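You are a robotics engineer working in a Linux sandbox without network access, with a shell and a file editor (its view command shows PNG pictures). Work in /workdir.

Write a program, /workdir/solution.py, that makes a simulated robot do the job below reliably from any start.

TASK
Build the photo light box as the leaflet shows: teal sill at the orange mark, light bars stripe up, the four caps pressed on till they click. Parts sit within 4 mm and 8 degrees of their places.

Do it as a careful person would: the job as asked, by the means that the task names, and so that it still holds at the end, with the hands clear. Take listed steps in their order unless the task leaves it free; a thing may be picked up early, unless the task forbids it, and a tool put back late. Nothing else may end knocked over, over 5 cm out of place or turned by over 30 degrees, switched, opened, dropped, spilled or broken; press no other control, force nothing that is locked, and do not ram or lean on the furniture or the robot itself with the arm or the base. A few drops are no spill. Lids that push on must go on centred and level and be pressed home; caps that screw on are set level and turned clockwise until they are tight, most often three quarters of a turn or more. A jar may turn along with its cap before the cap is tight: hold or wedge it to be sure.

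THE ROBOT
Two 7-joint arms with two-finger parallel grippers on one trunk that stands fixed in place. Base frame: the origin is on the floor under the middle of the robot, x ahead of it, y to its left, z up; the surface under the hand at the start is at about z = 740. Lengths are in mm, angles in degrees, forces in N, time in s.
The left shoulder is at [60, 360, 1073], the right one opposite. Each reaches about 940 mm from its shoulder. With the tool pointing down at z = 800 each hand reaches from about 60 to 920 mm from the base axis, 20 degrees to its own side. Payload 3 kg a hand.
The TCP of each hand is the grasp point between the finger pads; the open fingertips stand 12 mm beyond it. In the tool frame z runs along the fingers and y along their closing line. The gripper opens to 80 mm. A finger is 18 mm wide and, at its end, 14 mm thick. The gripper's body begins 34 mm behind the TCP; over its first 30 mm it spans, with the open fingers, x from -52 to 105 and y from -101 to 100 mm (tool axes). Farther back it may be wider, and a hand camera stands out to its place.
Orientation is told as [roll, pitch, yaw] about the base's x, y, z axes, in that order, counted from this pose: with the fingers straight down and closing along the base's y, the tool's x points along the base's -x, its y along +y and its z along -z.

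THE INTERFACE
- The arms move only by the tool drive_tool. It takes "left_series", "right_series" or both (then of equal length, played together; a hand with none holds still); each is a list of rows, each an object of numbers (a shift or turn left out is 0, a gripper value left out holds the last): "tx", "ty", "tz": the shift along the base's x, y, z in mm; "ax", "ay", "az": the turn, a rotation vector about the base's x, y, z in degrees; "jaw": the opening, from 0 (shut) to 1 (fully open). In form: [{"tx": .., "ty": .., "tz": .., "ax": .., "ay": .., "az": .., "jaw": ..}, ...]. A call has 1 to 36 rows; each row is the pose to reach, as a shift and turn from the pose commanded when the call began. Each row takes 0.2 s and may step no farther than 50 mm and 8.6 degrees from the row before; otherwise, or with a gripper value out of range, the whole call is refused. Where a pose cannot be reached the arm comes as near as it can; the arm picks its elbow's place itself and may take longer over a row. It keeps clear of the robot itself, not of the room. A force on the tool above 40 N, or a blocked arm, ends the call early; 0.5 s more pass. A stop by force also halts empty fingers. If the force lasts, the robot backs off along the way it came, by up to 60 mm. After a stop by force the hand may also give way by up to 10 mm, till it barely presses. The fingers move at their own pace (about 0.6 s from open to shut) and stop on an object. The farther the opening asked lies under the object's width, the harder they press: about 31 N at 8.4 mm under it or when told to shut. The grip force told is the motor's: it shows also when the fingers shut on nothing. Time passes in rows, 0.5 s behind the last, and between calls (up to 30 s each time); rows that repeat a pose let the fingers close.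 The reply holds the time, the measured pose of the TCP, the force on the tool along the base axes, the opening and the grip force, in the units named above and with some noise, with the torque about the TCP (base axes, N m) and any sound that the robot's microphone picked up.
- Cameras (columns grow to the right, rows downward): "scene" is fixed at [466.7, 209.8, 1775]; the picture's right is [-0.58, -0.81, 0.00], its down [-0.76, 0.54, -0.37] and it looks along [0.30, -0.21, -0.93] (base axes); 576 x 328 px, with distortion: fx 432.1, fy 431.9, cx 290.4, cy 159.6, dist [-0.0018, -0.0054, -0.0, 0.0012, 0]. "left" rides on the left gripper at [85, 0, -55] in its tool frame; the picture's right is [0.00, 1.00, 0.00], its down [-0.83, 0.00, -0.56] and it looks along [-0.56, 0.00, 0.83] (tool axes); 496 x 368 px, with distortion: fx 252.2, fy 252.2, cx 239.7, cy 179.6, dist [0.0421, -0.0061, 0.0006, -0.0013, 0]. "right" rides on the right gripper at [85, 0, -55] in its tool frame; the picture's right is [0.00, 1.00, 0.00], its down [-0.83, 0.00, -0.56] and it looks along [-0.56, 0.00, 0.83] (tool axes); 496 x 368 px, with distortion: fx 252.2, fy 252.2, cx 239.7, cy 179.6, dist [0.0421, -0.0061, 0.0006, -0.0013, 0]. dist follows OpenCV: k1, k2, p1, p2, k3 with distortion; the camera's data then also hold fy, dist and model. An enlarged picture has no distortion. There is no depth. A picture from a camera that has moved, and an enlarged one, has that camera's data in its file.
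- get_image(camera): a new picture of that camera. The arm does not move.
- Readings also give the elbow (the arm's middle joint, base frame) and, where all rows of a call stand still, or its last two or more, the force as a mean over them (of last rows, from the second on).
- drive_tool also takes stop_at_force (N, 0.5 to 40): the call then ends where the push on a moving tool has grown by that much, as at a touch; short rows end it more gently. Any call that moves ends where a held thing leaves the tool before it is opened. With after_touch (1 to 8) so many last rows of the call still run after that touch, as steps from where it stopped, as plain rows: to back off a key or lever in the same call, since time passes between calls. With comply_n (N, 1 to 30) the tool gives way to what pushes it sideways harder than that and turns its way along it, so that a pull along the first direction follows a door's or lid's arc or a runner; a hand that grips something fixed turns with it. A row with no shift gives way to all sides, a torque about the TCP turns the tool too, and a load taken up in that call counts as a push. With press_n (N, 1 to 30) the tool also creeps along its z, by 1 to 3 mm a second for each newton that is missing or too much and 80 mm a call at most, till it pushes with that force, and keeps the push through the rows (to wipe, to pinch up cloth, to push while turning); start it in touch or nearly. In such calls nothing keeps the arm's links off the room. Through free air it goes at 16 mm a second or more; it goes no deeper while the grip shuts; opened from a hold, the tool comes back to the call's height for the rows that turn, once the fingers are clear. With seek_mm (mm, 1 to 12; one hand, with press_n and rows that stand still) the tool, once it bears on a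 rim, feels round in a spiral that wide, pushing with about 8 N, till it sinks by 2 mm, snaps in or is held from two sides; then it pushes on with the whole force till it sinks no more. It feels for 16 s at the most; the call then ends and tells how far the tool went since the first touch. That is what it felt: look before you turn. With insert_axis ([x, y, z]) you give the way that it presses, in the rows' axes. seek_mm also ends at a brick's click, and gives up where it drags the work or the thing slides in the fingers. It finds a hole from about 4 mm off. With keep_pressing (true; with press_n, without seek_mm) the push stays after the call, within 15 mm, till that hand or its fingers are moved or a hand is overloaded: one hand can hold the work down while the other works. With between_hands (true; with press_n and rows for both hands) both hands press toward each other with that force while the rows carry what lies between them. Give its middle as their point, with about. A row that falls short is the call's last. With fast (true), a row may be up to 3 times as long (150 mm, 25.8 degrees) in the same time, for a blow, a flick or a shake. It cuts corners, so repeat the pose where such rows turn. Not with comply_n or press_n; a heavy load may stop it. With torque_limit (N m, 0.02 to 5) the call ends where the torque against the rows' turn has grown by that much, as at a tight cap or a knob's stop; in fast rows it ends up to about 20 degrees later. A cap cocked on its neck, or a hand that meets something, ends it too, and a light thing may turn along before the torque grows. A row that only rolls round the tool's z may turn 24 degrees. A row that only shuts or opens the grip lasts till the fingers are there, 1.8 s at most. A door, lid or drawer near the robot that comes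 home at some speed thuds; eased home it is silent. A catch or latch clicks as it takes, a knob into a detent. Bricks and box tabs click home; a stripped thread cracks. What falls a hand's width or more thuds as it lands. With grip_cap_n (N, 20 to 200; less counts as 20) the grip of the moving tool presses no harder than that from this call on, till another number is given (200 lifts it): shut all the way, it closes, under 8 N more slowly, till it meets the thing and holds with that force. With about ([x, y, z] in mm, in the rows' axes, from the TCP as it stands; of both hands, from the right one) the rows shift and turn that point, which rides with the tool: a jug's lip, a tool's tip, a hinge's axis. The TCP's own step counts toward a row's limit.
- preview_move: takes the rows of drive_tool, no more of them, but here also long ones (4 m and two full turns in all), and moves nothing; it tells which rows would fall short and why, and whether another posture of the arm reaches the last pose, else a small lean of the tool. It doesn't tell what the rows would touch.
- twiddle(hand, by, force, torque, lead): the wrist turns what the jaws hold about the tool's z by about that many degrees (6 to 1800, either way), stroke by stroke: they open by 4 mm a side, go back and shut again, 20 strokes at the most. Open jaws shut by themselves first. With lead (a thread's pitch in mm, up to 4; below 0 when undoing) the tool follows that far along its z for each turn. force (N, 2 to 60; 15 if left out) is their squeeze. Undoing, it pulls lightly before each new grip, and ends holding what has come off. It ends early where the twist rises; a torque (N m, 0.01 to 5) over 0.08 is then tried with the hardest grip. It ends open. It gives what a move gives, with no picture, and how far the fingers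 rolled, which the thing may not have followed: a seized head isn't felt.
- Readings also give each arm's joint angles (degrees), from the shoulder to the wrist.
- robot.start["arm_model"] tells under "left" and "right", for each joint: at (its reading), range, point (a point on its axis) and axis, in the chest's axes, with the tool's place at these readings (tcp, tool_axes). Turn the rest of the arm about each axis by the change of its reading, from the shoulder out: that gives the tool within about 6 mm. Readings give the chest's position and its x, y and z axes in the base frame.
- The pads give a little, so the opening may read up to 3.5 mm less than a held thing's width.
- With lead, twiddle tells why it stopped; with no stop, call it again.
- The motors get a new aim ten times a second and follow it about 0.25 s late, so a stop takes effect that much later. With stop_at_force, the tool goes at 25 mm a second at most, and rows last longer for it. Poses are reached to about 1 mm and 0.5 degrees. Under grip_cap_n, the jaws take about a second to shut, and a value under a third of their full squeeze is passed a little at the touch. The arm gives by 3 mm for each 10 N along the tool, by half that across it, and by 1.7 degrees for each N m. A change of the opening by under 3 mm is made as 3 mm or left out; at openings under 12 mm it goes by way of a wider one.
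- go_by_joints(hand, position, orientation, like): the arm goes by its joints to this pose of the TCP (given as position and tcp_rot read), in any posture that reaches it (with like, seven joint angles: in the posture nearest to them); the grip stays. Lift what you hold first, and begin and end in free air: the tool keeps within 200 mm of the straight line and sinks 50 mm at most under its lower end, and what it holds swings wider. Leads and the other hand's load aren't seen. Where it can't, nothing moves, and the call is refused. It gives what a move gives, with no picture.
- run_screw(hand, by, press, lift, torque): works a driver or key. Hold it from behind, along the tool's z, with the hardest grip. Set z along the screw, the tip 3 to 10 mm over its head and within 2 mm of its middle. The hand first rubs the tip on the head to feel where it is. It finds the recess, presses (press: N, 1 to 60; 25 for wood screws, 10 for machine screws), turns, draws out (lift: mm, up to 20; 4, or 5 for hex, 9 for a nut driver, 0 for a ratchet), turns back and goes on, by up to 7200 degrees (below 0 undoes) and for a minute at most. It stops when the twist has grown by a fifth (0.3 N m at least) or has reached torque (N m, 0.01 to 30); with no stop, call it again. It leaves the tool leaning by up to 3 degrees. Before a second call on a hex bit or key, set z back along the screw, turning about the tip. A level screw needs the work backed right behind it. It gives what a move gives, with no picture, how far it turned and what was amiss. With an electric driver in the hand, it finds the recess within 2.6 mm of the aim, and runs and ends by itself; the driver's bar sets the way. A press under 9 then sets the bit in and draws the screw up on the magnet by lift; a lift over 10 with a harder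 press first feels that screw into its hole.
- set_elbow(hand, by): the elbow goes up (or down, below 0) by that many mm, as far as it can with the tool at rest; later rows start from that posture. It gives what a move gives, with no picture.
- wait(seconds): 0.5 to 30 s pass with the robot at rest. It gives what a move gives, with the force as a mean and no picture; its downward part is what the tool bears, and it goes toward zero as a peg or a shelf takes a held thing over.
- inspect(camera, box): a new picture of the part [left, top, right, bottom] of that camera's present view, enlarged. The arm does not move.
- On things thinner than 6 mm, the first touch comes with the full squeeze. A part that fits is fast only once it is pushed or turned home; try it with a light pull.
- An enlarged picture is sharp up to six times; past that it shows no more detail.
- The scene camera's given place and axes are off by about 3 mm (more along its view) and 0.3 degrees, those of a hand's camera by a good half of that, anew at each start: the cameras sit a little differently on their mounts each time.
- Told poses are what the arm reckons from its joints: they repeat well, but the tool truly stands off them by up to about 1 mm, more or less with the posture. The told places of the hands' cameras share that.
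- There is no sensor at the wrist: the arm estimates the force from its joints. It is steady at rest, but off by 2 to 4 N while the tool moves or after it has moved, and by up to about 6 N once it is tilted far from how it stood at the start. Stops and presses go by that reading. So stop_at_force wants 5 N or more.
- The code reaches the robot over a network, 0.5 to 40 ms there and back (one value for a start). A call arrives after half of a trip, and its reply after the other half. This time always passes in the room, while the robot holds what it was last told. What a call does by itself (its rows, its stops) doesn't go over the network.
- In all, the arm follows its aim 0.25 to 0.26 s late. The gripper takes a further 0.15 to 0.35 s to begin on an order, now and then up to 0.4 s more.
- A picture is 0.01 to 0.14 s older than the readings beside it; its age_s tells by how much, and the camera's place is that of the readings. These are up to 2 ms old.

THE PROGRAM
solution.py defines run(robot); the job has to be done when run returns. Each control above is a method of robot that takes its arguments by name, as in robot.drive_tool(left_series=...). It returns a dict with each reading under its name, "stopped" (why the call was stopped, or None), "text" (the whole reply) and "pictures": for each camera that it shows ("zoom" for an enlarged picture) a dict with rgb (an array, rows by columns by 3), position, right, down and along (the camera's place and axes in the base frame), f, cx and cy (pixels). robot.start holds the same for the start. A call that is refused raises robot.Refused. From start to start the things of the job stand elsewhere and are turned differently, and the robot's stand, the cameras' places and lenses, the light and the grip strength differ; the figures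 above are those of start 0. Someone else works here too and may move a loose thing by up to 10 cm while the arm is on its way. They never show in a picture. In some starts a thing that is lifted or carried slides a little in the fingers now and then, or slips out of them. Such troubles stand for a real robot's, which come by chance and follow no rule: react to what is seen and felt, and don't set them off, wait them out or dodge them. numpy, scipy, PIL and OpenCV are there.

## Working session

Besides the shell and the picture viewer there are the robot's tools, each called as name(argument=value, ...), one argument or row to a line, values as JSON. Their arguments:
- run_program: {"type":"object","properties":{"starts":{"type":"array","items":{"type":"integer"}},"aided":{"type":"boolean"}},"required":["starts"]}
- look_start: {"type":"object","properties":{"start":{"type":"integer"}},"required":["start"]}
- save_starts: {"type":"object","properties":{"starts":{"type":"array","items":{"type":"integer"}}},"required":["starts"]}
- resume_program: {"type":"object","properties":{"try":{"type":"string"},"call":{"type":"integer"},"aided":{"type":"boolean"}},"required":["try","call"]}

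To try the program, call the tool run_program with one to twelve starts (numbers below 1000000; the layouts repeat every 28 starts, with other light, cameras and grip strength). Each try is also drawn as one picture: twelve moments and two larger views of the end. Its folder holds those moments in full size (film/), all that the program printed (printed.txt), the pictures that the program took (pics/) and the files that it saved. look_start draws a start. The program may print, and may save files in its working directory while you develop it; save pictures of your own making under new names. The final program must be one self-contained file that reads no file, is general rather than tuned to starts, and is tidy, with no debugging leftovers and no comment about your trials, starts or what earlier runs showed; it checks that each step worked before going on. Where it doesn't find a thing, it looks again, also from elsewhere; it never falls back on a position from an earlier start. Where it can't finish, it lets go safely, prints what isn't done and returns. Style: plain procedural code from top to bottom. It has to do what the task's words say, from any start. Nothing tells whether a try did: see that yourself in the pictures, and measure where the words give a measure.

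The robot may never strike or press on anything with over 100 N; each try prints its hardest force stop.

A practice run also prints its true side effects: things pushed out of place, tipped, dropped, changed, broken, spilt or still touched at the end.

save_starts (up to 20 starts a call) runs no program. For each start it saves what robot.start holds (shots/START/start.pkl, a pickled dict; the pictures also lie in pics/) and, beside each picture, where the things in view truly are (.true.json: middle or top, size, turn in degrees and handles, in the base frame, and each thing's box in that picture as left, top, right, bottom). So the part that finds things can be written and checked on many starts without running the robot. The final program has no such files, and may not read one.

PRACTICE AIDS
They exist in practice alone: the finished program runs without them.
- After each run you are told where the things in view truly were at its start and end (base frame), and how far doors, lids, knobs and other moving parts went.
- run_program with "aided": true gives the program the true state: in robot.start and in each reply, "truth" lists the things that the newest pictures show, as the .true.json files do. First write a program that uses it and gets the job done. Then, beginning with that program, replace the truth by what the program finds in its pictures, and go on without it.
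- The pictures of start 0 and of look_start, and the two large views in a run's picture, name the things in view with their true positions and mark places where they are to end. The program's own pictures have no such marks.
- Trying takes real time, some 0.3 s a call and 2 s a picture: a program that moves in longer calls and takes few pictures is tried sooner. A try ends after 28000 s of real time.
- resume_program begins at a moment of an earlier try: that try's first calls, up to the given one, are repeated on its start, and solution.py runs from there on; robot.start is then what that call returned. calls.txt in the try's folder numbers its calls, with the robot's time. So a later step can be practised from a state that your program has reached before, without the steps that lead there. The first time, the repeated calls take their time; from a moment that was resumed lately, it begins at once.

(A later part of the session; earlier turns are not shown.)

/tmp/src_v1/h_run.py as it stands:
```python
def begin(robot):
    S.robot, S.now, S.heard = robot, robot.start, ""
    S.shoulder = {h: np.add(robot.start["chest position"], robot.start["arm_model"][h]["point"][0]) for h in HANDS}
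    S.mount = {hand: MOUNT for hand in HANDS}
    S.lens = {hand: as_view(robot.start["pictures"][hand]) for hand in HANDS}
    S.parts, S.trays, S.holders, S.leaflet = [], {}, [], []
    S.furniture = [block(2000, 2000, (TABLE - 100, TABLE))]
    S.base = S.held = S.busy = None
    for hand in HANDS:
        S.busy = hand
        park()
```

```bash
cd /workdir && cat src/c_fit.py src/d_arm.py
```

```text
# ---------------------------------------------------------------- fitting edges to pictures

def project(view, points):
    q = (np.asarray(points, float) - view["eye"][:3, 3]) @ view["eye"][:3, :3]
    depth = np.maximum(q[..., 2], 1e-3)
    x, y = np.clip(q[..., 0] / depth, -3, 3), np.clip(q[..., 1] / depth, -3, 3)
    if view["dist"] is not None:
        k1, k2, p1, p2, k3 = view["dist"]
        r = np.minimum(x * x + y * y, 2)
        s = 1 + r * (k1 + r * (k2 + r * k3))
        x, y = x * s + 2 * p1 * x * y + p2 * (r + 2 * x * x), y * s + p1 * (r + 2 * y * y) + 2 * p2 * x * y
    return np.stack([x * view["f"] + view["cx"], y * view["f"] + view["cy"]], -1)


def inside(view, pixels, border):
    size = np.array(view["image"].shape[1::-1])
    return ((pixels > border) & (pixels < size - 1 - border)).all(-1)


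def sample(image, pixels):
    pixels = pixels.astype(np.float32)
    return cv2.remap(image, pixels[..., 0], pixels[..., 1], cv2.INTER_LINEAR, borderMode=cv2.BORDER_REPLICATE)


def slopes(view, blur):
    """The picture's colour gradients along its rows and columns at that scale; if faint, against those about them."""
    blur = round(float(np.clip(blur, 0.7, 5)) * 2 + 0.01) / 2
    if blur not in view:
        image = cv2.GaussianBlur(view["image"], (0, 0), blur)
        view[blur] = [cv2.Sobel(image, cv2.CV_32F, a, 1 - a, ksize=1) * (blur + 0.5) for a in (1, 0)]
        if view.get("faint"):
            around = cv2.GaussianBlur(np.hypot(*norm(view[blur])), (0, 0), 12)
            view[blur] = np.array(view[blur]) * 14 / (3 + around[..., None])
    return view[blur]


def edge_strength(view, blur, pixels, across):
    """The step in colour at these pixels, taken across each point's edge."""
    gx, gy = slopes(view, blur)
    return norm(sample(gx, pixels) * across[:, None, None, 0] + sample(gy, pixels) * across[:, None, None, 1])


def edge_points(view, outline, T):
    """The visible points of an outline: their pixels, normals and motion with the pose."""
    eye = view["eye"][:3, 3]
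    rows, own = outline(put(inv(T), eye))
    world = put(T, rows[:, :3])
    pixels = project(view, world)
    keep = inside(view, pixels, 4)
    keep[keep] = ~(hidden(eye, world[keep], moved(T, own), -0.2) | hidden(eye, world[keep], view["cover"], 0.8))
    rows, pixels = rows[keep], pixels[keep]
    along = project(view, put(T, rows[:, :3] + 0.01 * rows[:, 3:])) - pixels
    along /= np.maximum(norm(along), 1e-9)[:, None]
    motion = np.stack([project(view, put(T @ pose(d[:3], d[3:]), rows[:, :3])) - pixels
                       for d in 0.01 * np.eye(6)], -1) * 100
    scale = view["f"] / np.median(norm(world[keep] - eye)) if keep.any() else 1.0
    return dict(view=view, rows=rows, pixels=pixels, along=along, across=along[:, ::-1] * (-1, 1), motion=motion,
                scale=scale)


def nearest_edges(points, reach):
    """For each point, how far across its edge the picture's edge lies, and how clear that is."""
    reach = max(reach * points["scale"], 2.0)
    steps = np.arange(-np.ceil(reach) - 1, np.ceil(reach) + 1.1, 0.5)
    line = points["pixels"][:, None] + steps[None, :, None] * points["across"][:, None]
    stride = max(0.4 * points["scale"], 1.0) * points["along"][:, None]
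    strength = sum(edge_strength(points["view"], 0.12 * points["scale"], line + k * stride, points["across"])
                   for k in (-1, 0, 1)) / 3
    before, middle, after = strength[:, :-2], strength[:, 1:-1], strength[:, 2:]
    merit = np.sqrt(middle) * ((middle >= before) & (middle > after)) / (1 + (steps[1:-1] / reach) ** 2)
    pick = np.arange(len(merit)), merit.argmax(1)
    bend = np.minimum(before[pick] - 2 * middle[pick] + after[pick], -1e-6)
    offset = steps[1:-1][pick[1]] + 0.25 * np.clip((before[pick] - after[pick]) / bend, -1, 1)
    return offset, np.clip((middle[pick] - 6) / 24, 0, 1) * (merit[pick] > 0)


def refine(views, outline, guess, spread, change, reaches):
    """Improves a change of pose by robust least squares; also gives the share of edges that agree."""
    for reach in reaches:
        normal = np.diag(1 / np.maximum(spread, 1e-4) ** 2)
        pull = -normal @ change
        weight = count = 0.0
        for view in views:
            points = edge_points(view, outline, guess @ pose(change[:3], change[3:]))
            if not len(points["pixels"]):
                continue
            offset, clear = nearest_edges(points, reach)
            slope = np.einsum("ni,nij->nj", points["across"], points["motion"])
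            noise = max(0.5, 0.12 * points["scale"])
            w = clear / (1 + (offset / max(noise, 0.35 * reach * points["scale"])) ** 2) / (2.5 * noise) ** 2
            normal += slope.T @ (slope * w[:, None])
            pull += slope.T @ (offset * w)
            weight += (clear * np.exp(-0.5 * (offset / (1.8 * noise)) ** 2)).sum()
            count += len(offset)
        change = change + np.linalg.solve(normal, pull)
    return change, weight / max(count, 12, 25 * len(views) - 25)


def about(outline, pivot):
    """The same outline, told in a frame that stands at the pivot."""
    back = inv(pivot)

    def turned(eye):
        rows, solids = outline(put(pivot, eye))
        return np.c_[put(back, rows[:, :3]), rows[:, 3:] @ back[:3, :3].T], moved(back, solids)
    return turned


def fit(views, outline, guess, spread, search=None, pivot=np.eye(4)):
    """The pose near a guess at which an outline matches the pictures best.

    spread: how far the guess may be off (mm and degrees, in the pivot's axes); search: the same for a wider,
    coarse search that comes first. Gives the pose and the share of edges that agree.
    """
    spread, outline, guess = np.array(spread, float), about(outline, pivot), guess @ pivot
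    starts = [np.zeros(6)]
    if search is not None:
        search = np.array(search, float)
        sets = [p for p in (edge_points(v, outline, guess) for v in views) if len(p["pixels"])]
        random = np.random.default_rng(0)
        tries, size = random.uniform(-1, 1, (3000, 6)) * search, search / 8
        for blur in (0.7, 0.4, 0.25):
            score = np.zeros(len(tries))
            for p in sets:
                some = slice(None, None, len(p["pixels"]) // 120 + 1)
                pixels = p["pixels"][some, None] + np.einsum("nij,kj->nki", p["motion"][some], tries)
                strength = edge_strength(p["view"], blur * p["scale"], pixels, p["across"][some])
                score += (strength / (strength + 40)).sum(0) * some.step
            starts = []
            for candidate in tries[np.argsort(-score)[:400]]:
                if len(starts) < 5 and all((np.abs(candidate - s) > search / 6).any() for s in starts):
                    starts.append(candidate)
            tries = np.repeat(starts, 200, 0) + random.normal(size=(200 * len(starts), 6)) * size
            size = size / 2.5
        spread = np.maximum(spread, search)
    results = [refine(views, outline, guess, spread, s, (1.2, 0.8, 0.6)) for s in starts]
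    change = max(results, key=lambda r: r[1])[0]
    change, support = refine(views, outline, guess, spread, change, (0.5, 0.4, 0.4))
    return guess @ pose(change[:3], change[3:]) @ inv(pivot), support


# ---------------------------------------------------------------- the arms

HANDS = ("left", "right")
SIDE = dict(left=1, right=-1)
DOWN = pose(turn=(0, 180, 0))           # the tool pointing down, its camera on the -x side
PAD = 3.2                               # the middle of the pads lies so far beyond the TCP
PAD_TIP = 8.8                           # and the fingertips so far beyond that
STRETCH_LIMIT = 712.0                   # from shoulder to wrist
TWIST_LIMIT = 158.0                     # the last joint, from the middle of its range
PALM = [block(23, 103, (-34, -60)), block(32, 103, (-60, -104)), block((-53, -30), 16, (-44, -84)),
        (pose((94, 0, -67), (0, -34, 0)), np.array([13.0, 14, 13]), False),
        (pose((56, 0, -84), (0, -22, 0)), np.array([32.0, 7, 6]), False),
        block(45, 45, (-104, -255)), block(28, 92, (-104, -160))]

S = SimpleNamespace()                   # what is known of the robot and the things in this run


class Trouble(Exception):
    """A step did not work out."""


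class Stuck(Trouble):
    """A part lies where no hand can take it."""


def act(name, **arguments):
    try:
        reply = getattr(S.robot, name)(**arguments)
    except S.robot.Refused as refusal:
        raise Trouble(f"{name} was refused: {refusal}") from None
    if "left_position" in reply:
        S.now = reply
    S.heard += [text for text in reply["text"].splitlines() if text.startswith("heard")]
    return reply


def tool(hand):
    T = pose(S.now[hand + "_position"])
    T[:3, :3] = Rotation.from_euler("xyz", S.now[hand + "_tcp_rot"], degrees=True).as_matrix()
    return T @ DOWN


def opening(hand):
    return S.now[hand + "_grip_width"]


def other_hand(hand):
    return HANDS[hand == "left"]


def thickness(part, in_hand):
    """How thick the part is between the pads."""
    half = KINDS[part.kind].solids[0][1]
    return 2 * half[np.abs(in_hand[1, :3]).argmax()] if part.kind in SLABS + BEAMS else KINDS[part.kind].width


def holding(hand, in_hand=None):
    return opening(hand) > max(thickness(S.held, S.held.in_hand if in_hand is None else in_hand) - 4, 1)


def finger_solids(width):
    return [solid for s in SIGNS for solid in (
        block(9.5, (s * (width / 2 - 1), s * (width / 2 + 14.5)), (-6, 12)),
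        block(11, (s * (width / 2 + 5), s * (width / 2 + 21)), (-6, -16)),
        block(11, (s * (width / 2 + 8), s * (width / 2 + 27)), (-16, -34)))]


def posture(hand, tools):
    """For tool poses, with the elbow up: the arm's stretch, the last joint's twist, the wrist and the forearm."""
    z = tools[:, :3, 2]
    hub = tools[:, :3, 3] - 207 * z - S.shoulder[hand]
    forearm = unit(hub)
    for _ in range(3):
        outward = unit(forearm - dot(forearm, z) * z)
        wrist = hub - 88 * outward
        span, way = norm(wrist), unit(wrist)
        dip = np.arccos(np.clip((393 ** 2 + span ** 2 - 327 ** 2) / (786 * span), -1, 1))[:, None] + 0.21
        forearm = np.cos(dip) * way + np.sin(dip) * unit(way[:, 2:] * way - UP)
    x = tools[:, :3, 0]
    twist = np.degrees(np.arctan2(dot(np.cross(outward, x), z), -dot(outward, x)))[:, 0]
    return span, wrap(twist + 45 * SIDE[hand]), wrist + S.shoulder[hand], way


def arm_boxes(hand, tools, solids):
    """The boxes of the solids that ride on the tool, and of the wrist and forearm, at these tool poses.

    The straighter the wrist is, the farther it may swing out to either side.
    """
    _, _, wrist, way = posture(hand, tools)
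    link = np.tile(np.eye(4), (len(tools), 1, 1))
    along = unit(way - 0.2 * UP)
    across = unit(np.cross(UP, along))
    link[:, :3] = np.stack([along, across, np.cross(along, across), wrist - 90 * along], -1)
    swing = across * np.clip(110 * (dot(way, tools[:, :3, 2]) - 0.3), 0, 50)
    links = np.stack([raised(link, s, swing) for s in SIGNS], 1)
    poses = np.concatenate([tools[:, None] @ np.array([s[0] for s in solids]), links], 1)
    return poses, np.array([s[1] for s in solids] + [(155, 75, 58)] * 2)


def part_solids(leave_out=()):
    return [solid for part in S.parts if not (part.lost or any(part is other for other in (S.held, *leave_out)))
            for solid in moved(part.at, KINDS[part.kind].solids)]


def carried(hand):
    return moved(S.held.in_hand, KINDS[S.held.kind].solids) if S.held and hand == S.busy else []


def clearance(hand, tools, width, load=(), leave_out=()):
    """How far the arm and its load stay from everything else at each of these tool poses."""
    other = other_hand(hand)
    poses, halves = arm_boxes(other, (parking(other) if other == S.busy else tool(other))[None], PALM)
    room = S.furniture + part_solids(leave_out) + [(at, half + 15, False) for at, half in zip(poses[0], halves)]
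    return gaps(*arm_boxes(hand, np.array(tools), PALM + finger_solids(width) + list(load)), room)


def in_reach(hand, tools, spare=0.0):
    span, twist, _, _ = posture(hand, np.array(tools))
    return (span < STRETCH_LIMIT - spare) & (np.abs(twist) < TWIST_LIMIT - spare)


def drawn_in(hand, T):
    """The pose, shifted toward the shoulder as far as it takes to be well in reach."""
    inward = pose(4 * unit((S.shoulder[hand] - T[:3, 3]) * (1, 1, 0)))
    while posture(hand, T[None])[0][0] > STRETCH_LIMIT - 8:
        T = inward @ T
    return T


def coordinates(T):
    """Place, tilt and spin of a tool pose."""
    axis = np.cross(-UP, T[:3, 2])
    tilt = unit(axis) * np.degrees(np.arctan2(norm(axis), -T[2, 2]))
    return np.r_[T[:3, 3], tilt[:2], yaw_of(pose(turn=-tilt) @ T @ DOWN)]


def between(start, end, step, eased=False, laps=0):
    """Tool poses from start to end, at most step mm apart, spinning the short way round and so many laps more."""
    a, b = coordinates(start), coordinates(end)
    b[5] = a[5] + wrap(b[5] - a[5]) + 360 * laps
    rows = max(norm(b[:3] - a[:3]) / step, (norm(b[3:5] - a[3:5]) + abs(b[5] - a[5])) / min(8, step), 0.5)
    count = int(np.ceil(rows * 1.3 if eased else rows))
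    t = np.arange(1, count + 1) / count
    t = np.r_[t - 0.045 * np.sin(2 * np.pi * t), 1] if eased else t
    return [pose(c[:3], (c[3], c[4], 0)) @ spun(c[5]) @ DOWN for c in a + t[:, None] * (b - a)]


def through(start, stops, step, eased=False, laps=0):
    """Tool poses from start by way of the stops; the laps are made before the last leg."""
    poses = [start]
    for index, stop in enumerate(stops):
        poses += between(poses[-1], stop, step, eased, laps * (index == max(len(stops) - 2, 0)))
    return poses[1:]


def series(hand, start, poses):
    """The rows that take the hand from start through the poses; their turns run on past a half turn."""
    rows, last = [], np.zeros(3)
    for T in poses:
        turn = turn_of(T @ inv(start))
        last = turn - 360 * unit(turn) * (norm(turn - last) > 180)
        rows.append(dict(zip(("tx", "ty", "tz", "ax", "ay", "az"), np.r_[(T - start)[:3, 3], last].tolist())))
    return {hand + "_series": rows}


def drive(hand, poses, **options):
    """Takes the tool through the poses; tells why it stopped early, if it did."""
    start = tool(hand)
    for first in range(0, len(poses), 36):
        reply = act("drive_tool", **series(hand, start, poses[first:first + 36]), **options)
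        if S.held and not holding(S.busy):
            raise Trouble(f"the {S.held.kind} slipped out of the fingers")
        if reply["stopped"]:
            return reply["stopped"]
        start = poses[first:first + 36][-1]
    return None


def shift(hand, by, step, **options):
    start = tool(hand)
    return drive(hand, between(start, pose(by) @ start, step), **options)


def rest():
    act("wait", seconds=0.5)


def set_opening(hand, width):
    act("drive_tool", **{hand + "_series": [dict(jaw=float(np.clip(width / 80, 0, 1)))] * 2})


def follow(hand, stops, step, laps=0):
    """Moves through free air by way of these poses."""
    stopped = drive(hand, through(tool(hand), stops, step, True, laps))
    if stopped:
        raise Trouble(f"the {hand} arm was stopped: {stopped}")
    if norm(tool(hand)[:3, 3] - stops[-1][:3, 3]) > 12 or norm(turn_of(inv(stops[-1]) @ tool(hand))) > 4:
        raise Trouble(f"the {hand} arm fell short")


def detours(hand, start, goal):
    """The stops of ways to the goal: straight, over ever greater heights, and these again after a step aside."""
    yield [goal]
    for first in [[]] + [[pose(put(spun(way), (25, 0, 0))) @ start] for way in range(0, 360, 45)]:
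        for height in np.arange(max(start[2, 3], goal[2, 3]), 1200, 30):
            yield first + [drawn_in(hand, raised(T, height - T[2, 3])) for T in (*(first or [start]), goal)] + [goal]


def route(hand, goal, laps):
    """The stops by way of which the hand gets to the goal with room to spare, if there are such."""
    start, width, load = tool(hand), opening(hand), carried(hand)
    ends = clearance(hand, [start, goal], width, load)
    best, least = None, -12
    for stops in detours(hand, start, goal):
        if least >= (-3 if len(stops) == 4 else 0):
            break
        poses = np.array(through(start, stops, 12, False, laps))
        wanted = np.full(len(poses), 22.0)
        for end, gap in zip((start, goal), ends):
            aside = norm(poses[:, :2, 3] - end[:2, 3]) + 2 * norm(poses[:, :3, 0] - end[:3, 0]) * 50
            wanted = np.minimum(wanted, gap - 1.5 + 0.25 * aside)
        spare = (clearance(hand, poses, width, load) - wanted).min()
        spare = min(spare, STRETCH_LIMIT + 4 - posture(hand, poses)[0].max())
        if spare > least:
            best, least = stops, spare
    return best


def shortfall(hand, stops, laps):
    """In how many rows the arm would fall short on that way, as the robot tells."""
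    poses = through(tool(hand), stops, 40, False, laps)
    rows = series(hand, tool(hand), poses[::-(len(poses) // 36 + 1)][::-1])
    return len(act("preview_move", **rows)["text"].partition("fall short: row")[2].partition("(")[0].split())


def laps_to(hand, goal):
    """The two ways round to the goal. First is the one that suits the last joint; with a straight wrist, the short."""
    ends = np.array([tool(hand), goal])
    _, twist, _, way = posture(hand, ends)
    spins = np.degrees(np.arctan2(way[:, 1], way[:, 0])) + twist
    short = wrap(coordinates(goal)[5] - coordinates(ends[0])[5])
    laps = round((spins[1] - spins[0] - short) / 360) if dot(way, ends[:, :3, 2]).max() < 0.5 else 0
    return laps, 0 if laps else -np.sign(short)


def go_to(hand, goal, step=42):
    """Takes the tool to the goal by a free way, best by one that the arm can keep to throughout."""
    best, least = None, np.inf
    for laps in laps_to(hand, goal):
        stops = least and route(hand, goal, laps)
        short = shortfall(hand, stops, laps) if stops else np.inf
        if short < least:
            best, least = (stops, step, laps), short
    if not best:
        raise Trouble(f"the {hand} hand has no free way")
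    follow(hand, *best)


def parking(hand):
    return flat(S.shoulder[hand], 15 * SIDE[hand]) @ pose((590, 0, 0)) @ DOWN


def twisted(hand):
    return abs(S.now[hand + "_joint angles"][2]) > 25


def park(hand):
    """Takes a hand out of the way, and sets its arm upright again."""
    go_to(hand, parking(hand))
    if twisted(hand):
        act("go_by_joints", hand=hand, position=[float(v) for v in parking(hand)[:3, 3]],
            orientation=[0, 0, 15 * SIDE[hand]], like=[-15, 12, 0, 105, 0, 62, 0])
    if hand == S.busy:
        S.busy = None


def travel(hand, goal):
    if S.busy == other_hand(hand):
        park(S.busy)
    S.busy = hand
    go_to(hand, goal, 30 if S.held else 42)


def align(hand, goal, points, tolerance):
    """Creeps up on a tool pose till these points of the tool are level with their places to the tolerance."""
    for attempt in range(10):
        now = tool(hand)
        error = put(goal, points) - put(now, points)
        turn = turn_of(goal @ inv(now))
        level = norm(error[:, :2]).max() < tolerance * (1 + attempt / 8)
        if level and abs(error[:, 2].mean()) < 1 and norm(turn) < 0.7:
            return
        middle = put(now, points).mean(0)
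        turn = turn * (1 if norm(turn) > 0.45 else UP * (len(points) > 1))
        step = pose(middle + error.mean(0), turn) @ pose(-middle) @ now
        if drive(hand, between(now, step, 10) + [step]):
            raise Trouble(f"the {hand} arm was stopped while lining up")
```

```bash
cd /workdir && cat src/e_look.py
```

```text
# ---------------------------------------------------------------- looking

MOUNT = pose((85, 0, -55), (0, -33.82, 0)) @ spun(90)       # a hand's camera in the tool frame
FINGER_EDGES = np.vstack([rows for s in SIGNS for rows in (
    line((9, s * 9.45, -4.5), (9, s * 9.45, 7.5), 12), line((9, s * 3, 9.5), (9, s * 9.5, 9.5), 6),
    line((-9, s * 3, -5.6), (-9, s * 9, -5.6), 6), line((9, s * 3, -5.6), (9, s * 9, -5.6), 6))])
ON_TABLE = np.array([1.0, 1, 0, 0, 0, 1])


def as_view(shot):
    eye = pose(shot["position"])
    eye[:3, :3] = Rotation.from_matrix(np.c_[shot["right"], shot["down"], shot["along"]]).as_matrix()
    return dict(image=shot["rgb"].astype(np.float32), eye=eye, f=shot["f"], cx=shot["cx"], cy=shot["cy"],
                dist=shot.get("dist"))


def foreseen(hand, T):
    """The view that the hand's camera has at that tool pose."""
    return dict(S.lens[hand], eye=T @ S.mount[hand])


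def cover(hand, T, subjects):
    """All that may hide the subjects from the hand's camera at that tool pose."""
    load = [] if any(part is S.held for part in subjects) else carried(hand)
    return S.holders + part_solids(subjects) + moved(T, finger_solids(opening(hand)) + load)


def picture(hand, subjects, points=None, margin=0.0):
    """A new picture of some parts, enlarged as far as these points and a margin about them allow."""
    view = foreseen(hand, tool(hand))
    size = np.array(view["image"].shape[1::-1])
    low, high = np.zeros(2), size * 1.0
    if points is not None:
        pixels = project(view, points)
        border = margin * view["f"] / norm(points - view["eye"][:3, 3])[:, None]
        low, high = np.clip((pixels - border).min(0), 0, size), np.clip((pixels + border).max(0), 0, size)
    half = size / 2 * np.clip(((high - low) / size).max(), 1 / 6, 1)
    if half[0] > 0.45 * size[0]:
        view = as_view(act("get_image", camera=hand)["pictures"][hand])
    else:
        middle = np.clip((low + high) / 2, half, size - half)
        box = [int(v) for v in np.r_[middle - half, middle + half].round()]
        view = as_view(act("inspect", camera=hand, box=box)["pictures"]["zoom"])
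    T = view["eye"] @ inv(MOUNT)
    T[:3, 3] = S.now[hand + "_position"]
    return dict(view, tool=T, eye=T @ S.mount[hand], opening=opening(hand), cover=cover(hand, T, subjects))


def corners(solids, grow=0.0):
    signs = np.array([(i, j, k) for i in SIGNS for j in SIGNS for k in SIGNS])
    return np.vstack([put(at, signs * (half + grow)) for at, half, _ in solids])


def viewpoint(hand, near, points, subjects, slab=None, shun=None):
    """A tool pose near the given one and turned alike, from which most of the points are to be seen.

    slab: the pose of a thin plate that must not be seen edge on; shun: a pose to keep well aside from.
    """
    steps = (0, -30, 30, -60, 60, -100, 100)
    shifts = np.array([(x, y, z) for x in steps for y in steps for z in (0, 25, 50, 90)], float)
    shifts = shifts[np.argsort(norm(shifts), kind="stable")]
    poses = np.array([pose(s + S.attempt % 3 * np.array([-8, 8, 12])) @ near for s in shifts])
    usable = in_reach(hand, poses, 2) & (clearance(hand, poses, opening(hand), carried(hand)) > 10)
    if slab is not None:
        usable &= np.abs((inv(slab) @ poses @ S.mount[hand])[:, 1, 3]) > 25
    if shun is not None:
        ray = unit(points.mean(0) - (shun @ S.mount[hand])[:3, 3])
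        usable &= norm(np.cross(poses[:, :3, 3] - shun[:3, 3], ray)) > 55
    best, most = None, -np.inf
    for T, length in zip(poses[usable], norm(shifts[usable])):
        if 1 - length / 400 < most:
            break
        view = foreseen(hand, T)
        seen = inside(view, project(view, points), 18)
        seen[seen] = ~hidden(view["eye"][:3, 3], points[seen], cover(hand, T, subjects), 1.5)
        if seen.mean() - length / 400 > most:
            best, most = T, seen.mean() - length / 400
    if best is None:
        raise Trouble(f"the {hand} hand has no place to look from")
    return best


def nearest_hand(point):
    return min(S.hands, key=lambda hand: norm(point - S.shoulder[hand]))


def heading(hand, point):
    return np.degrees(np.arctan2(*(point - S.shoulder[hand])[1::-1]))


def overlook(point, turn, back=110, height=340):
    """Takes a hand, turned by that much, to where it sees the table about a point from well above."""
    hand = S.busy if S.held else nearest_hand(point)
    facing = flat(point * (1, 1, 0), heading(hand, point) - turn * SIDE[hand])
    travel(hand, drawn_in(hand, facing @ pose((-back, 0, TABLE + height)) @ DOWN))
    if opening(hand) < 75 and not S.held:
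        set_opening(hand, 80)
    rest()
    return hand


# ---------------------------------------------------------------- finding the things

def colour_mask(view, name, gain=1.0):
    """Where the picture has the colour of that kind of part; a gain over 1 makes up for glare."""
    image = cv2.GaussianBlur(view["image"], (0, 0), 0.7)
    bright = image[image.min(2) >= np.percentile(image.min(2), 97)].mean(0)
    hue, strength, light = cv2.split(cv2.cvtColor(image * (bright.mean() / bright).astype(np.float32) / 255,
                                                  cv2.COLOR_RGB2HSV))
    light, strength = light / (bright.mean() / 255), gain * strength
    return dict(base=(hue > 12) & (hue < 36) & (strength > 0.64) & (light > 0.45),
                rail=(hue > 188) & (hue < 232) & (strength > 0.36) & (light > 0.6 - 0.45 * (strength - 0.36)),
                bar=(hue > 43) & (hue < 70) & (strength > 0.42) & (light > 0.45),
                backdrop=(light < 0.33) & (hue > 150), diffuser=(strength < 0.14) & (light > 0.58),
                sill=(hue > 160) & (hue < 192) & (strength > 0.45),
                cap=(((hue < 9) & (strength > 0.45)) | ((hue > 338) & (strength > 0.27))) & (light > 0.2),
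                plinth=(hue > 212) & (hue < 250) & (strength > 0.4) & (light < 0.65),
                roof=(strength < 0.14) & (light > 0.66))[name].astype(np.uint8)


def on_plane(view, pixels, z):
    lens = np.array([[view["f"], 0, view["cx"]], [0, view["f"], view["cy"]], [0, 0, 1]])
    dist = None if view["dist"] is None else np.array(view["dist"], float)
    rays = cv2.undistortPoints(np.array(pixels, float).reshape(-1, 1, 2), lens, dist)[:, 0]
    rays = np.c_[rays, np.ones(len(rays))] @ view["eye"][:3, :3].T
    return view["eye"][:3, 3] + rays * ((z - view["eye"][2, 3]) / np.minimum(rays[:, 2:], -1e-3))


# The patch of colour that gives a part away: its height on the part and the ranges of its length and width.
PATCHES = dict(base=(DECK, (85, 120), (3, 45)), rail=(8, (150, 195), (14, 42)), bar=(10, (66, 95), (2, 14)),
               sill=(20, (115, 170), (1, 50)), cap=(9, (12, 36), (9, 27)), plinth=(22, (36, 68), (32, 60)),
               roof=(8, (150, 190), (108, 145)))
TILTS = dict(plinth=15, roof=3)         # how such a part leans where it lies over a tray's edge


def patches(view, name):
    """Rough poses for the parts of a kind, from the patches of their colour."""
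    height, lengths, widths = PATCHES[name]
    found = []
    for gain in (1, 1.2, 1.45, 1.75, 0.85):
        for contour in cv2.findContours(colour_mask(view, name, gain), cv2.RETR_LIST, cv2.CHAIN_APPROX_NONE)[0]:
            if len(contour) < 10:
                continue
            points = on_plane(view, contour, KINDS[name].rest + height)[:, :2]
            middle, (length, width), yaw = cv2.minAreaRect(points.astype(np.float32))
            if width > length:
                length, width, yaw = width, length, yaw + 90
            at = flat((*middle, KINDS[name].rest), yaw)
            poses = [at @ flat((0, s * (87 + width / 2), 0), s * 90) for s in SIGNS] if name == "base" else [at]
            if lengths[0] < length < lengths[1] and widths[0] < width < widths[1]:
                found += [T for T in poses if all(norm((T - other)[:3, 3]) > 6 for other in found)]
    return found


def marked(view, at):
    """Whether the base, if it stands at that pose, is more orange where its mark should be than beside it."""
    pixels = project(view, put(at, [[(x, y, DECK) for y in range(-45, 46, 5)] for x in (-91, -83)]))
    warmth = sample(view["image"], pixels) @ (1, 0, -1)
    return np.median((warmth[0] - warmth[1]) * inside(view, pixels[0], 1)) > 15


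def box_outline(eye):
    """The edges of the base and of all that has been put on it."""
    pieces = [(KINDS[part.kind], part.place) for part in placed(*KINDS)] + [(KINDS["base"], np.eye(4))]
    return (np.vstack([about(piece.outline, inv(at))(eye)[0] for piece, at in pieces]),
            [solid for piece, at in pieces for solid in moved(at, piece.solids)])


def sightings(hand, view, name):
    """The poses at which the picture shows parts of a kind, the clearest first."""
    found, outline = [], box_outline if name == "base" else KINDS[name].outline
    for guess in patches(view, name):
        if hidden(view["eye"][:3, 3], guess[None, :3, 3], S.leaflet, 0)[0]:
            continue
        close = picture(hand, S.parts, corners(moved(guess, KINDS[name].solids)), 15)
        top = pose(PATCHES[name][0] * UP)
        search = np.array([8, 8, 0, 0, 0, 4 * (KINDS[name].turns < 24)])
        at, support = fit([close], outline, guess, search + (0, 0, 2, 0, 0, 0), search)
        for yaw in range(0, 360, 45) if name in TILTS and support < 0.82 else ():
            tilted = guess @ top @ pose(-2 * UP, put(spun(yaw), (TILTS[name], 0, 0))) @ inv(top)
            search = np.array([5, 5, 2, TILTS[name] / 3, TILTS[name] / 3, search[5]])
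            other, better = fit([close], outline, tilted, search, search, top)
            if better > support:
                at, support = other, better
        if support > 0.5 and (name != "base" or marked(close, at)):
            found.append((support, at))
    found = [at for _, at in sorted(found, key=lambda f: -f[0])]
    return [at for k, at in enumerate(found) if all(norm((at - other)[:2, 3]) > 12 for other in found[:k])]


def tray_outline(name):
    (x0, x1), (y0, y1) = TRAYS[name]["x"], TRAYS[name]["y"]
    return fixed([rectangle((x1 - x0) / 2 - 6, (y1 - y0) / 2 - 6, 0, (40, 40), 6, ((x0 + x1) / 2, (y0 + y1) / 2))])


def find_tray(hand, view, name):
    """A tray's pose, from the two parts in its first rests and from its rim."""
    beams = sorted(sightings(hand, view, name)[:2], key=lambda at: norm(at[:2, 3]))
    guesses = []
    for at in beams:
        at = flat((*at[:2, 3], FELT), yaw_of(at) + 90)
        at = at if at[:2, 0] @ at[:2, 3] > 0 else at @ spun(180)
        guesses += [at @ pose((-x, -y, 0)) for _, x, y in TRAYS[name]["holds"][:2]]
    agreed = [a for a in guesses[:2] for b in guesses[2:] if norm(a[:3, 3] - b[:3, 3]) < 12]
    fits = [fit([view], tray_outline(name), guess, 2 * ON_TABLE, 3 * ON_TABLE) for guess in agreed or guesses]
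    tray, support = max(fits, key=lambda f: f[1], default=(None, 0))
    return tray if agreed or support > 0.55 else None


def add_part(name, at, lost=False):
    """Enters a part; its spread tells how far it may lie from where it is thought to be."""
    tilt, height = dict(plinth=(6, 3), roof=(3, 3)).get(name, (0.2, 0.4))
    spread = (6, 4, 0.4, 4.5, 0.2, 1.5) if name in SLABS else (6, 6, height, tilt, tilt, 1.5 * (KINDS[name].turns < 24))
    part = SimpleNamespace(kind=name, at=at, origin=at, spread=np.array(spread), lost=lost, in_hand=None, place=None)
    S.parts.append(part)
    return part


def add_tray(name, tray):
    """Enters a tray, its holders and the parts to be expected in them."""
    S.trays[name] = tray
    S.furniture += moved(tray, [block(TRAYS[name]["x"], TRAYS[name]["y"], (-8, 0.5))])
    for held, x, y in TRAYS[name]["holds"]:
        at = tray @ flat((x, y, 0), 90)
        S.holders += moved(at, holder_solids(held))
        S.furniture += moved(at, holder_solids(held))
        add_part(held, raised(at, KINDS[held].rest - FELT + S.base.at[2, 3] - TABLE))


def missing(part):
    part.lost = True
    return Trouble(f"the {part.kind} is not where it was")


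def placed(*names):
    return [part for part in S.parts if part.kind in names and part.place is not None]


def loose(name):
    return [part for part in S.parts if part.kind == name and part.place is None]


def tray_middle(name):
    return put(S.trays[name], (np.mean(TRAYS[name]["x"]), np.mean(TRAYS[name]["y"]), 0))


def survey():
    """Finds the base and the two trays, and from them where the leaflet stands."""
    for bearing in (20, -20, 50, -50, 0, 35, -35, 70, -70):
        hand = overlook(put(flat((0, 0, TABLE), bearing), (760, 0, 0)), 25 * S.attempt)
        view = picture(hand, S.parts)
        for name in TRAYS:
            tray = None if name in S.trays else find_tray(hand, view, name)
            if tray is not None:
                S.trays[name] = tray
        for at in sightings(hand, view, "base")[:1] if S.base is None else ():
            S.base = add_part("base", at)
        if S.base and len(S.trays) == 2:
            break
    else:
        raise Trouble("the base and the two trays were not all found")
    forward = unit(sum(tray[:3, 0] for tray in S.trays.values()))
    S.bench = flat((0, 0, TABLE), np.degrees(np.arctan2(forward[1], forward[0])))
    rims = put(inv(S.bench), corners([solid for name, tray in S.trays.items() for solid in moved(
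        tray, [block(TRAYS[name]["x"], TRAYS[name]["y"], 0)])]))
    S.front, S.back = rims[:, 0].min(), rims[:, 0].max()
    for edge, s in zip((rims[:, 1].min(), rims[:, 1].max()), SIGNS):       # what stands beside the trays is unknown
        S.furniture += moved(S.bench, [block((S.front, S.back), (edge + 170 * s, edge + 400 * s), (0, 290))])
    leaflet = S.bench @ pose((S.back + 10, 0, 0), (0, 28, 0))
    S.furniture += moved(leaflet, [block((0, 100), 900, (0, 340))])
    S.leaflet = moved(leaflet, [block((50, 100), 900, (0, 340))])
    S.hands = [hand for hand in HANDS if norm((S.base.at[:3, 3] - S.shoulder[hand])[:2]) < 900
               or any(hand == nearest_hand(tray_middle(name)) for name in TRAYS)]


def take_stock(name):
    """Looks at a tray once more, for its exact place and for the parts that lie loose on it."""
    wanted = TRAYS[name]["loose"]
    for turn in (0, 90, 45):
        hand = overlook(tray_middle(name), turn)
        view = picture(hand, S.parts)
        if not loose(name):
            tray = find_tray(hand, view, name)
            add_tray(name, S.trays[name] if tray is None else tray)
        for lying, count in wanted.items():
            for at in sightings(hand, view, lying) if len(loose(lying)) < count else ():
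                if len(loose(lying)) < count and all(norm(part.at[:2, 3] - at[:2, 3]) > 14 for part in loose(lying)):
                    add_part(lying, at if lying in TILTS else flat((*at[:2, 3], S.base.at[2, 3] + 8), yaw_of(at)))
        if all(len(loose(lying)) == count for lying, count in wanted.items()):
            return
    for lying, count in wanted.items():
        while len(loose(lying)) < count:
            add_part(lying, pose(tray_middle(name)), lost=True)


def calibrate(hand):
    """Finds how the hand's camera sits, from its own fingers and from the base seen from three sides."""
    looks = []
    for turn in (160, 80, 0):
        facing = flat(S.base.at[:3, 3], heading(hand, S.base.at[:3, 3]) - turn * SIDE[hand])
        travel(hand, drawn_in(hand, facing @ pose((-35, 0, 255)) @ DOWN))
        set_opening(hand, 80)
        view = picture(hand, [S.base], corners(moved(S.base.at, [block(95, 95, (DECK, DECK))])), 6)
        at, support = fit([view], KINDS["base"].outline, S.base.at, (8, 8, 6, 0.5, 0.5, 3), (10, 10, 5, 0, 0, 2))
        if support < 0.5 or any(norm(at[:2, 3] - T[:2, 3]) > 16 for _, _, T in looks):
            raise missing(S.base)
        looks.append((view, KINDS["base"].outline, at))
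    rows = FINGER_EDGES + np.sign(FINGER_EDGES) * (0, opening(hand) / 2, 0, 0, 0, 0)
    views = [dict(picture(hand, [], put(tool(hand), rows[s * rows[:, 1] > 0, :3]), 8), cover=[]) for s in SIGNS]
    at, support = fit(views, fixed([rows]), views[0]["tool"], (4, 4, 4, 0.4, 0.4, 0.4), (5, 5, 5, 0, 0, 0))
    looks += [(view, fixed([rows]), at) for view in views if support > 0.4]
    matches = []
    for index, (view, outline, at) in enumerate(looks):
        points = edge_points(view, outline, at)
        offset, clear = nearest_edges(points, 0.4)
        matches.append((view, points["rows"], points["pixels"] + offset[:, None] * points["across"], points["across"],
                        np.sqrt(clear) / max(points["scale"] / 4, 1), index < 3))

    def misfit(x):
        base = flat((*looks[2][2][:2, 3], TABLE), yaw_of(looks[2][2])) @ pose(x[6:9], x[9:12])
        errors = [x / np.r_[3, 3, 3, 0.3, 0.3, 0.3, 9, 9, 1.5, 0.2, 0.2, 3, np.full(9, 0.2)]]
        for index, (view, rows, pixels, across, weight, on_base) in enumerate(matches):
            at = pose(x[12 + 3 * index:15 + 3 * index]) @ base if on_base else view["tool"]
            seen = project(dict(view, eye=view["tool"] @ MOUNT @ pose(x[:3], x[3:6])), put(at, rows[:, :3]))
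            error = dot(seen - pixels, across)[:, 0] * weight
            errors.append(error / np.sqrt(1 + np.abs(error)))
        return np.concatenate(errors), base

    x = least_squares(lambda x: misfit(x)[0], np.zeros(21)).x
    S.mount[hand] = MOUNT @ pose(x[:3], x[3:6])
    base = misfit(x)[1]
    S.base.at = flat(base[:3, 3], yaw_of(base))
```

```bash
cd /workdir && cat src/e_lost.py src/h_run.py
```

```text
# ---------------------------------------------------------------- finding a part again, however it lies

LOOK_ALIKE = [("diffuser", "roof", "base"), ("backdrop", "bar", "plinth"), ("post",) + SLABS + BEAMS]
OVER = pose(turn=(180, 0, 0))
# Parts that are known by a patch on one face: the patch's colour and its shape.
MARKS = dict(plinth=[("plinth", drum(24, (21.9, 22)))],
             bar=[("bar", block(40, 3, (9.9, 10))), ("diffuser", block(58, 6, (0, 0.1)))])


def region_of(view, solid):
    region = np.zeros(view["image"].shape[:2], np.uint8)
    cv2.fillConvexPoly(region, cv2.convexHull(project(view, corners([solid], 2)).round().astype(np.int32)), 1)
    return region > 0


def evidence(view, part, colour):
    """For each pixel, how much it speaks for the part. A post is known by its streaks, any other by a colour."""
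    if colour in view:
        return view[colour]
    scale = view["f"] / (view["eye"][2, 3] - TABLE)
    if part.kind == "post":
        gx, gy = (slope.mean(2) for slope in slopes(view, 0.7))
        signs = np.dstack([gx * gx - gy * gy, 2 * gx * gy]) / (gx * gx + gy * gy + 25 ** 2)[..., None]
    else:
        signs = 2 * colour_mask(view, colour).astype(np.float32) - 1
        spot = put(inv(S.bench), on_plane(view, np.indices(signs.shape[::-1]).T, TABLE))[:, 0].reshape(signs.shape)
        signs[(spot < S.front - 70) | (spot > S.back + 60)] = 0
    alike = next((names for names in LOOK_ALIKE if colour in names[:3]), ()) + (part.kind, "post")
    for other in S.parts:
        for solid in moved(other.at, KINDS[other.kind].solids) if not other.lost else ():
            region = region_of(view, solid)
            if other.kind in alike:
                signs[region] = 0
            elif part.kind != "post":
                signs[region] = np.maximum(signs[region], -0.15)
    for solid in moved(view["tool"], finger_solids(view["opening"])):
        signs[region_of(view, solid)] = 0
    signs[[0, -1]] = signs[:, [0, -1]] = 0
    view[colour] = cv2.GaussianBlur(signs, (0, 0), (2.0 if part.kind == "post" else 1.0) * scale)
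    return view[colour]


def skin(solid, count):
    """Points spread evenly over a solid about its middle, and their normals."""
    _, half, is_round = solid
    spots = 2 * ((np.arange(count)[:, None] * (0.8192, 0.6710, 0.5497) + 0.37) % 1) - 1
    axis = np.searchsorted(np.cumsum(1 / half) / (1 / half).sum(), (np.arange(count) + 0.5) / count)
    normals = np.eye(3)[axis] * np.sign(spots)
    spots = np.where(normals != 0, normals, spots)
    if is_round:
        spots[:, :2] = unit(spots[:, :2]) * np.abs(spots[:, :2]).max(1, keepdims=True)
        normals[axis < 2] = spots[axis < 2] * (1, 1, 0)
    return spots * half, normals


def agreement(view, signs, name, mark, poses):
    """From -1 to 1, how well the evidence agrees with a solid of the part at each of these poses of its middle."""
    middles, turns = poses[:, :3, 3], poses[:, :3, :3]
    ray = unit(view["eye"][:3, 3] - middles)
    if name == "post":
        axis = middles[:, None] + np.linspace(-58, 58, 10)[:, None] * turns[:, None, :, 2]
        side = np.cross(ray, turns[:, :, 2])
        x, y = unit(np.diff(project(view, axis[:, [0, -1]]), axis=1)).transpose(2, 0, 1)
        streaks = [dot(sample(signs, project(view, axis + offset * unit(side)[:, None])),
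                       np.dstack([y * y - x * x, -2 * x * y])).mean((1, 2)) for offset in (-8, -3, 3, 8)]
        return (np.min(streaks, 0) + np.mean(streaks, 0) / 3) * np.minimum(4 * norm(side), 1)
    points, normals = skin(mark, 150)
    offset = (mark[0] - KINDS[name].solids[0][0])[:3, 3]
    facing = np.maximum(ray[:, None] @ turns @ normals.T, 0)[:, 0] * (normals @ offset >= 0)
    seen = sample(signs, project(view, middles[:, None] + (points + offset) @ turns.transpose(0, 2, 1)))
    return (facing * seen).sum(1) / np.sqrt(facing.sum(1) * 75 + 1)


def rough_poses(part, views, near, radius, colour, mark):
    """Some poses, within a radius of a point, at which the part explains the pictures well."""
    random = np.random.default_rng(0)
    at, half, is_round = KINDS[part.kind].solids[0]
    signs = [evidence(view, part, colour) for view in views]
    room, found, many = S.furniture[:-1] + part_solids([part]), [], 12000
    tries = np.tile(np.eye(4), (many, 1, 1))
    tilts = np.radians(random.choice([0, 0, 0, 0, 20, 45, 70, 80, 90, 90, 90], many))
    tries[:, :3, :3] = Rotation.from_euler("ZXZ", np.c_[random.uniform(0, 7, many), tilts,
                                                        random.integers(0, 4, many) * np.pi / 2]).as_matrix()
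    tries = tries @ OVER if mark[0][2, 3] < at[2, 3] else tries
    heights = TABLE + np.abs(tries[:, 2, :3]) @ half + random.exponential(22, many)
    for k, view in enumerate(views):
        odds = norm(signs[k]) ** 2 if part.kind == "post" else np.maximum(signs[k], 0)
        pixels = np.c_[np.nonzero(odds + 1)[::-1]]
        within = norm(on_plane(view, pixels, heights.mean()) - near) < 2 * radius + 200
        odds = (odds.ravel().astype(float) + 1e-6) * within
        picks = pixels[random.choice(len(odds), len(heights[k::len(views)]), p=odds / odds.sum())]
        tries[k::len(views), :3, 3] = on_plane(view, picks, heights[k::len(views), None])

    def shape(poses):
        return poses[:, :3, :3] * half @ poses[:, :3, :3].transpose(0, 2, 1)

    def merit(poses):
        score = np.mean([agreement(view, s, part.kind, mark, poses) for view, s in zip(views, signs)], 0)
        score -= 0.05 * (norm((poses[:, :3, 3] - near)[:, :2]) / radius) ** 4
        for other in found:
            apart, unlike = norm(poses[:, :3, 3] - other[:3, 3]), norm(norm(shape(poses) - shape(other[None])))
            score -= apart < half.max() if is_round else apart + unlike < half.max() / 2
        best = np.argsort(-score)[:400]
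        gap = gaps(poses[best, None], half[None] * (0.8 if is_round else 1), room)
        return best[np.argsort(0.01 * np.maximum(np.abs(gap) - 4, 0) - score[best])]

    for _ in range(2 if is_round or part.kind in MARKS else 3):
        poses = tries
        for size in 0.78 ** np.arange(14):
            best = merit(poses)[:int(15 + 120 * size)]
            noise = random.normal(size=(1200, 6)) * random.uniform(0.2, 1.3, (1200, 1)) * size
            noise[:len(best)] = 0
            poses = poses[np.resize(best, 1200)]
            poses[:, :3, 3] += noise[:, :3] * (3 + half.max() / 10)
            poses[:, :3, :3] = poses[:, :3, :3] @ Rotation.from_rotvec(noise[:, 3:] * 0.25).as_matrix()
        found.append(poses[0])
    return [T @ inv(at) for T in found]


def ways_to_lie(name, at):
    """Poses that are hard to tell from this one by colour alone."""
    middle, _, is_round = KINDS[name].solids[0]
    centre = at @ middle
    level = pose(centre[:3, 3])
    level[:3, :3] = np.c_[centre[:3, 0], unit(np.cross(UP, centre[:3, 0])), np.zeros(3)]
    level[:3, 2] = np.cross(level[:3, 0], level[:3, 1])
    poses = [centre, centre @ OVER]
    if is_round:
        level = pose(centre[:3, 3])
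        poses += [level, level @ OVER] + [level @ spun(yaw) @ pose(turn=(0, 90, 0)) for yaw in range(0, 360, 45)]
    elif name in BEAMS + ("sill",):
        poses += [level @ pose(turn=(roll, 0, 0)) for roll in range(-90, 270, 30)]
    elif name == "post":
        poses = [T @ pose(z * UP) for T in poses for z in (-12, -4, 4, 12)]
        if abs(centre[2, 2]) > 0.7:
            poses += [pose((*centre[:2, 3], z)) @ middle for z in (FELT - 4, TABLE + DECK)]
        poses = [T @ spun(yaw) for T in poses for yaw in (0, 45)]
    lowest = dict(post=-0.7, bar=-2, cap=-2, plinth=-2).get(name, -0.01)
    return [T @ inv(middle) for T in poses if T[2, 2] > lowest]


def marks_of(name):
    return MARKS.get(name, [(name, KINDS[name].solids[0])])


def telltale(part, views, at):
    """How well that shows which tells this pose from like ones: a post's pin, any other part's colours."""
    if part.kind == "post":
        return fit(views, pin_outline, at, np.full(6, 0.3))[1]
    middle = (at @ KINDS[part.kind].solids[0][0])[None]
    return np.mean([agreement(view, evidence(view, part, colour), part.kind, mark, middle)[0]
                    for view in views for colour, mark in marks_of(part.kind)])


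def best_fit(part, views, guess):
    """The best fit of the part near a guess, in a pose that none of its like takes up; and its merit."""
    kind = KINDS[part.kind]
    middle, half, is_round = kind.solids[0]
    search = np.r_[4, 4, 4, np.minimum(np.degrees(4 / np.sqrt(half @ half - half ** 2)), 20)]
    search[5] *= kind.turns < 24
    fits = [fit(views, kind.outline, T, search, search, middle) for T in ways_to_lie(part.kind, guess)]
    others = S.furniture[:1] + part_solids([other for other in S.parts if other.kind != part.kind])
    room = gaps(np.array([[T @ middle] for T, _ in fits]), half[None] * (0.7 if is_round else 1), others)
    return max(((T, (support + 0.3 * telltale(part, views, T)) * (gap > -4)) for (T, support), gap in zip(fits, room)),
               key=lambda f: f[1])


def looks_at(point, subjects, margin, turns):
    """For each set of points, pictures of it from the sides that these turns of the hand give."""
    views = []
    for turn in turns:
        hand = overlook(point, turn + 10 * (S.attempt % 2))
        views.append([picture(hand, [], points, margin) for points in subjects])
    return list(zip(*views))


def find_again(part):
    """Looks for a lost part, first about its last place, then on the trays and between them."""
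    kind, part.lost = KINDS[part.kind], True
    spots = sorted([tray_middle(name) for name in TRAYS] + [S.base.at[:3, 3]], key=lambda s: norm(s - part.at[:3, 3]))
    found = []
    for near, radius in [(np.r_[part.at[:2, 3], TABLE], 130)] + [(spot, 220) for spot in spots]:
        views, = looks_at(near, [near + ring(radius, 0, 12)[:, :3]], 20, (0, 70, 140))
        guesses = [best_fit(part, views, T)[0] for colour, mark in marks_of(part.kind)
                   for T in rough_poses(part, views, near, radius, colour, mark)]
        if norm(part.origin[:2, 3] - near[:2]) < radius:
            guesses.append(best_fit(part, views, part.origin)[0])
        closer = looks_at(near, [corners(moved(T, kind.solids)) for T in guesses], 15, (140, 70, 0))
        found += [best_fit(part, views, T) for views, T in zip(closer, guesses)]
        at, merit = max(found, key=lambda f: f[1])
        if merit > 0.55:
            break
    if merit < 0.42:
        raise Trouble(f"the {part.kind} was not found")
    part.at, part.lost, part.spread = at, False, np.array([3, 3, 2, 2, 2, 2.0 * (kind.turns < 24)])


def find_base_again():
    """Looks for the base after it has been moved; what stands on it has gone along."""
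    for turn in (0, 45, 90, 135):
        hand = overlook(S.base.at[:3, 3], turn)
        for at in sightings(hand, picture(hand, S.parts), "base")[:1]:
            at = flat((*at[:2, 3], S.base.at[2, 3]), yaw_of(at))
            for part in placed(*KINDS):
                part.at = at @ inv(S.base.at) @ part.at
            S.base.at, S.base.lost = at, False
            return
    raise Trouble("the base was not found")


# ---------------------------------------------------------------- the job

def begin(robot):
    S.robot, S.now, S.heard, S.attempt = robot, robot.start, [], 0
    S.shoulder = {h: np.add(robot.start["chest position"], robot.start["arm_model"][h]["point"][0]) for h in HANDS}
    S.hands, S.mount = HANDS, {hand: MOUNT for hand in HANDS}
    S.lens = {hand: as_view(robot.start["pictures"][hand]) for hand in HANDS}
    S.parts, S.trays, S.holders, S.leaflet = [], {}, [], []
    S.furniture = [block(2000, 2000, (TABLE - 100, TABLE))]
    S.base = S.held = S.busy = S.plan = None


def park_both():
    for hand in sorted(HANDS, key=lambda hand: hand != S.busy):
        S.busy = hand
        park(hand)


def back_off():
    """After a mishap: notes a part that is gone from the fingers, and lifts the hand clear."""
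    hand = S.busy
    if hand is None:
        return
    act("wait", seconds=1.5)
    if S.held and not holding(hand):
        S.held.lost = True
        let_go(hand)
    elif not S.held and opening(hand) < 15:
        set_opening(hand, 26)
    if norm((tool(other_hand(hand)) - parking(other_hand(hand)))[:3, 3]) > 30:
        withdraw(other_hand(hand))
    if tool(hand)[2, 3] < TABLE + 280:
        shift(hand, (40 if S.held else 90) * UP, 8, stop_at_force=25)


def persist(step, *arguments):
    """Does a step; after a mishap it backs off, looks for the base if that has moved, and tries again."""
    for S.attempt in range(12):
        try:
            if S.attempt:
                back_off()
            if S.base and S.base.lost:
                find_base_again()
            return step(*arguments)
        except Stuck:
            raise
        except Trouble as trouble:
            print(f"Trying again: {trouble}.")
            last = trouble
    raise last


def next_move(name, place):
    """Plans for the parts of a kind as they were last seen or, if no hand gets at them so, after another look."""
    for part in loose(name):
        if part.lost:
            find_again(part)
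    if not placed(*KINDS):
        draw_base_near()
    try:
        return choose(loose(name), place)
    except Stuck:
        for part in loose(name):
            find_again(part)
        return choose(loose(name), place)


def install(name, place):
    """Fills one place with a part of that kind."""
    for _ in range(8):
        if not S.held:
            S.plan = next_move(name, place)
            if name == "roof":
                measure_opening(S.plan.hand)
            S.plan.action(S.plan)
        if S.held and S.plan.action is salvage:
            stand_up(S.plan)
        if S.held and S.plan.place is None:
            set_down(S.busy, S.plan.spot)
        elif S.held and (S.plan.tries < 4 or name in SLABS):
            return seat(S.plan)
        elif S.held:
            set_down(S.busy, free_spot(S.busy, S.held, [inv(S.held.in_hand)])[0])
    raise Trouble(f"the {name} does not come to lie so that it can be put in")


def build():
    """Goes through the leaflet's steps. A part that others hem in waits till they are in, as long as it still fits."""
    waiting = []
    for name, places in STEPS:
        for late, place in waiting:
            if LATEST[late] == name:
                persist(install, late, place)
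        for place in sorted(places, key=lambda place: -norm((S.base.at @ place)[:2, 3])):
            try:
                persist(install, name, place)
            except Stuck:
                if name not in LATEST:
                    raise
                waiting.append((name, place))


def retire():
    """Puts back what is still in the hand and takes the hands out of the way."""
    if S.held:
        set_down(S.busy, S.held.origin)
    park_both()


def run(robot):
    begin(robot)
    try:
        persist(park_both)
        persist(survey)
        for hand in S.hands:
            persist(calibrate, hand)
        for name in TRAYS:
            persist(take_stock, name)
        build()
        print("The light box is built.")
    except Trouble as trouble:
        left = [name for name, places in STEPS if len(placed(name)) < len(places)]
        print(f"Stopped, as {trouble}. Not yet in place: {', '.join(left)}.")
    try:
        persist(retire)
    except Trouble as trouble:
        print(f"The hands could not be taken out of the way: {trouble}.")
```

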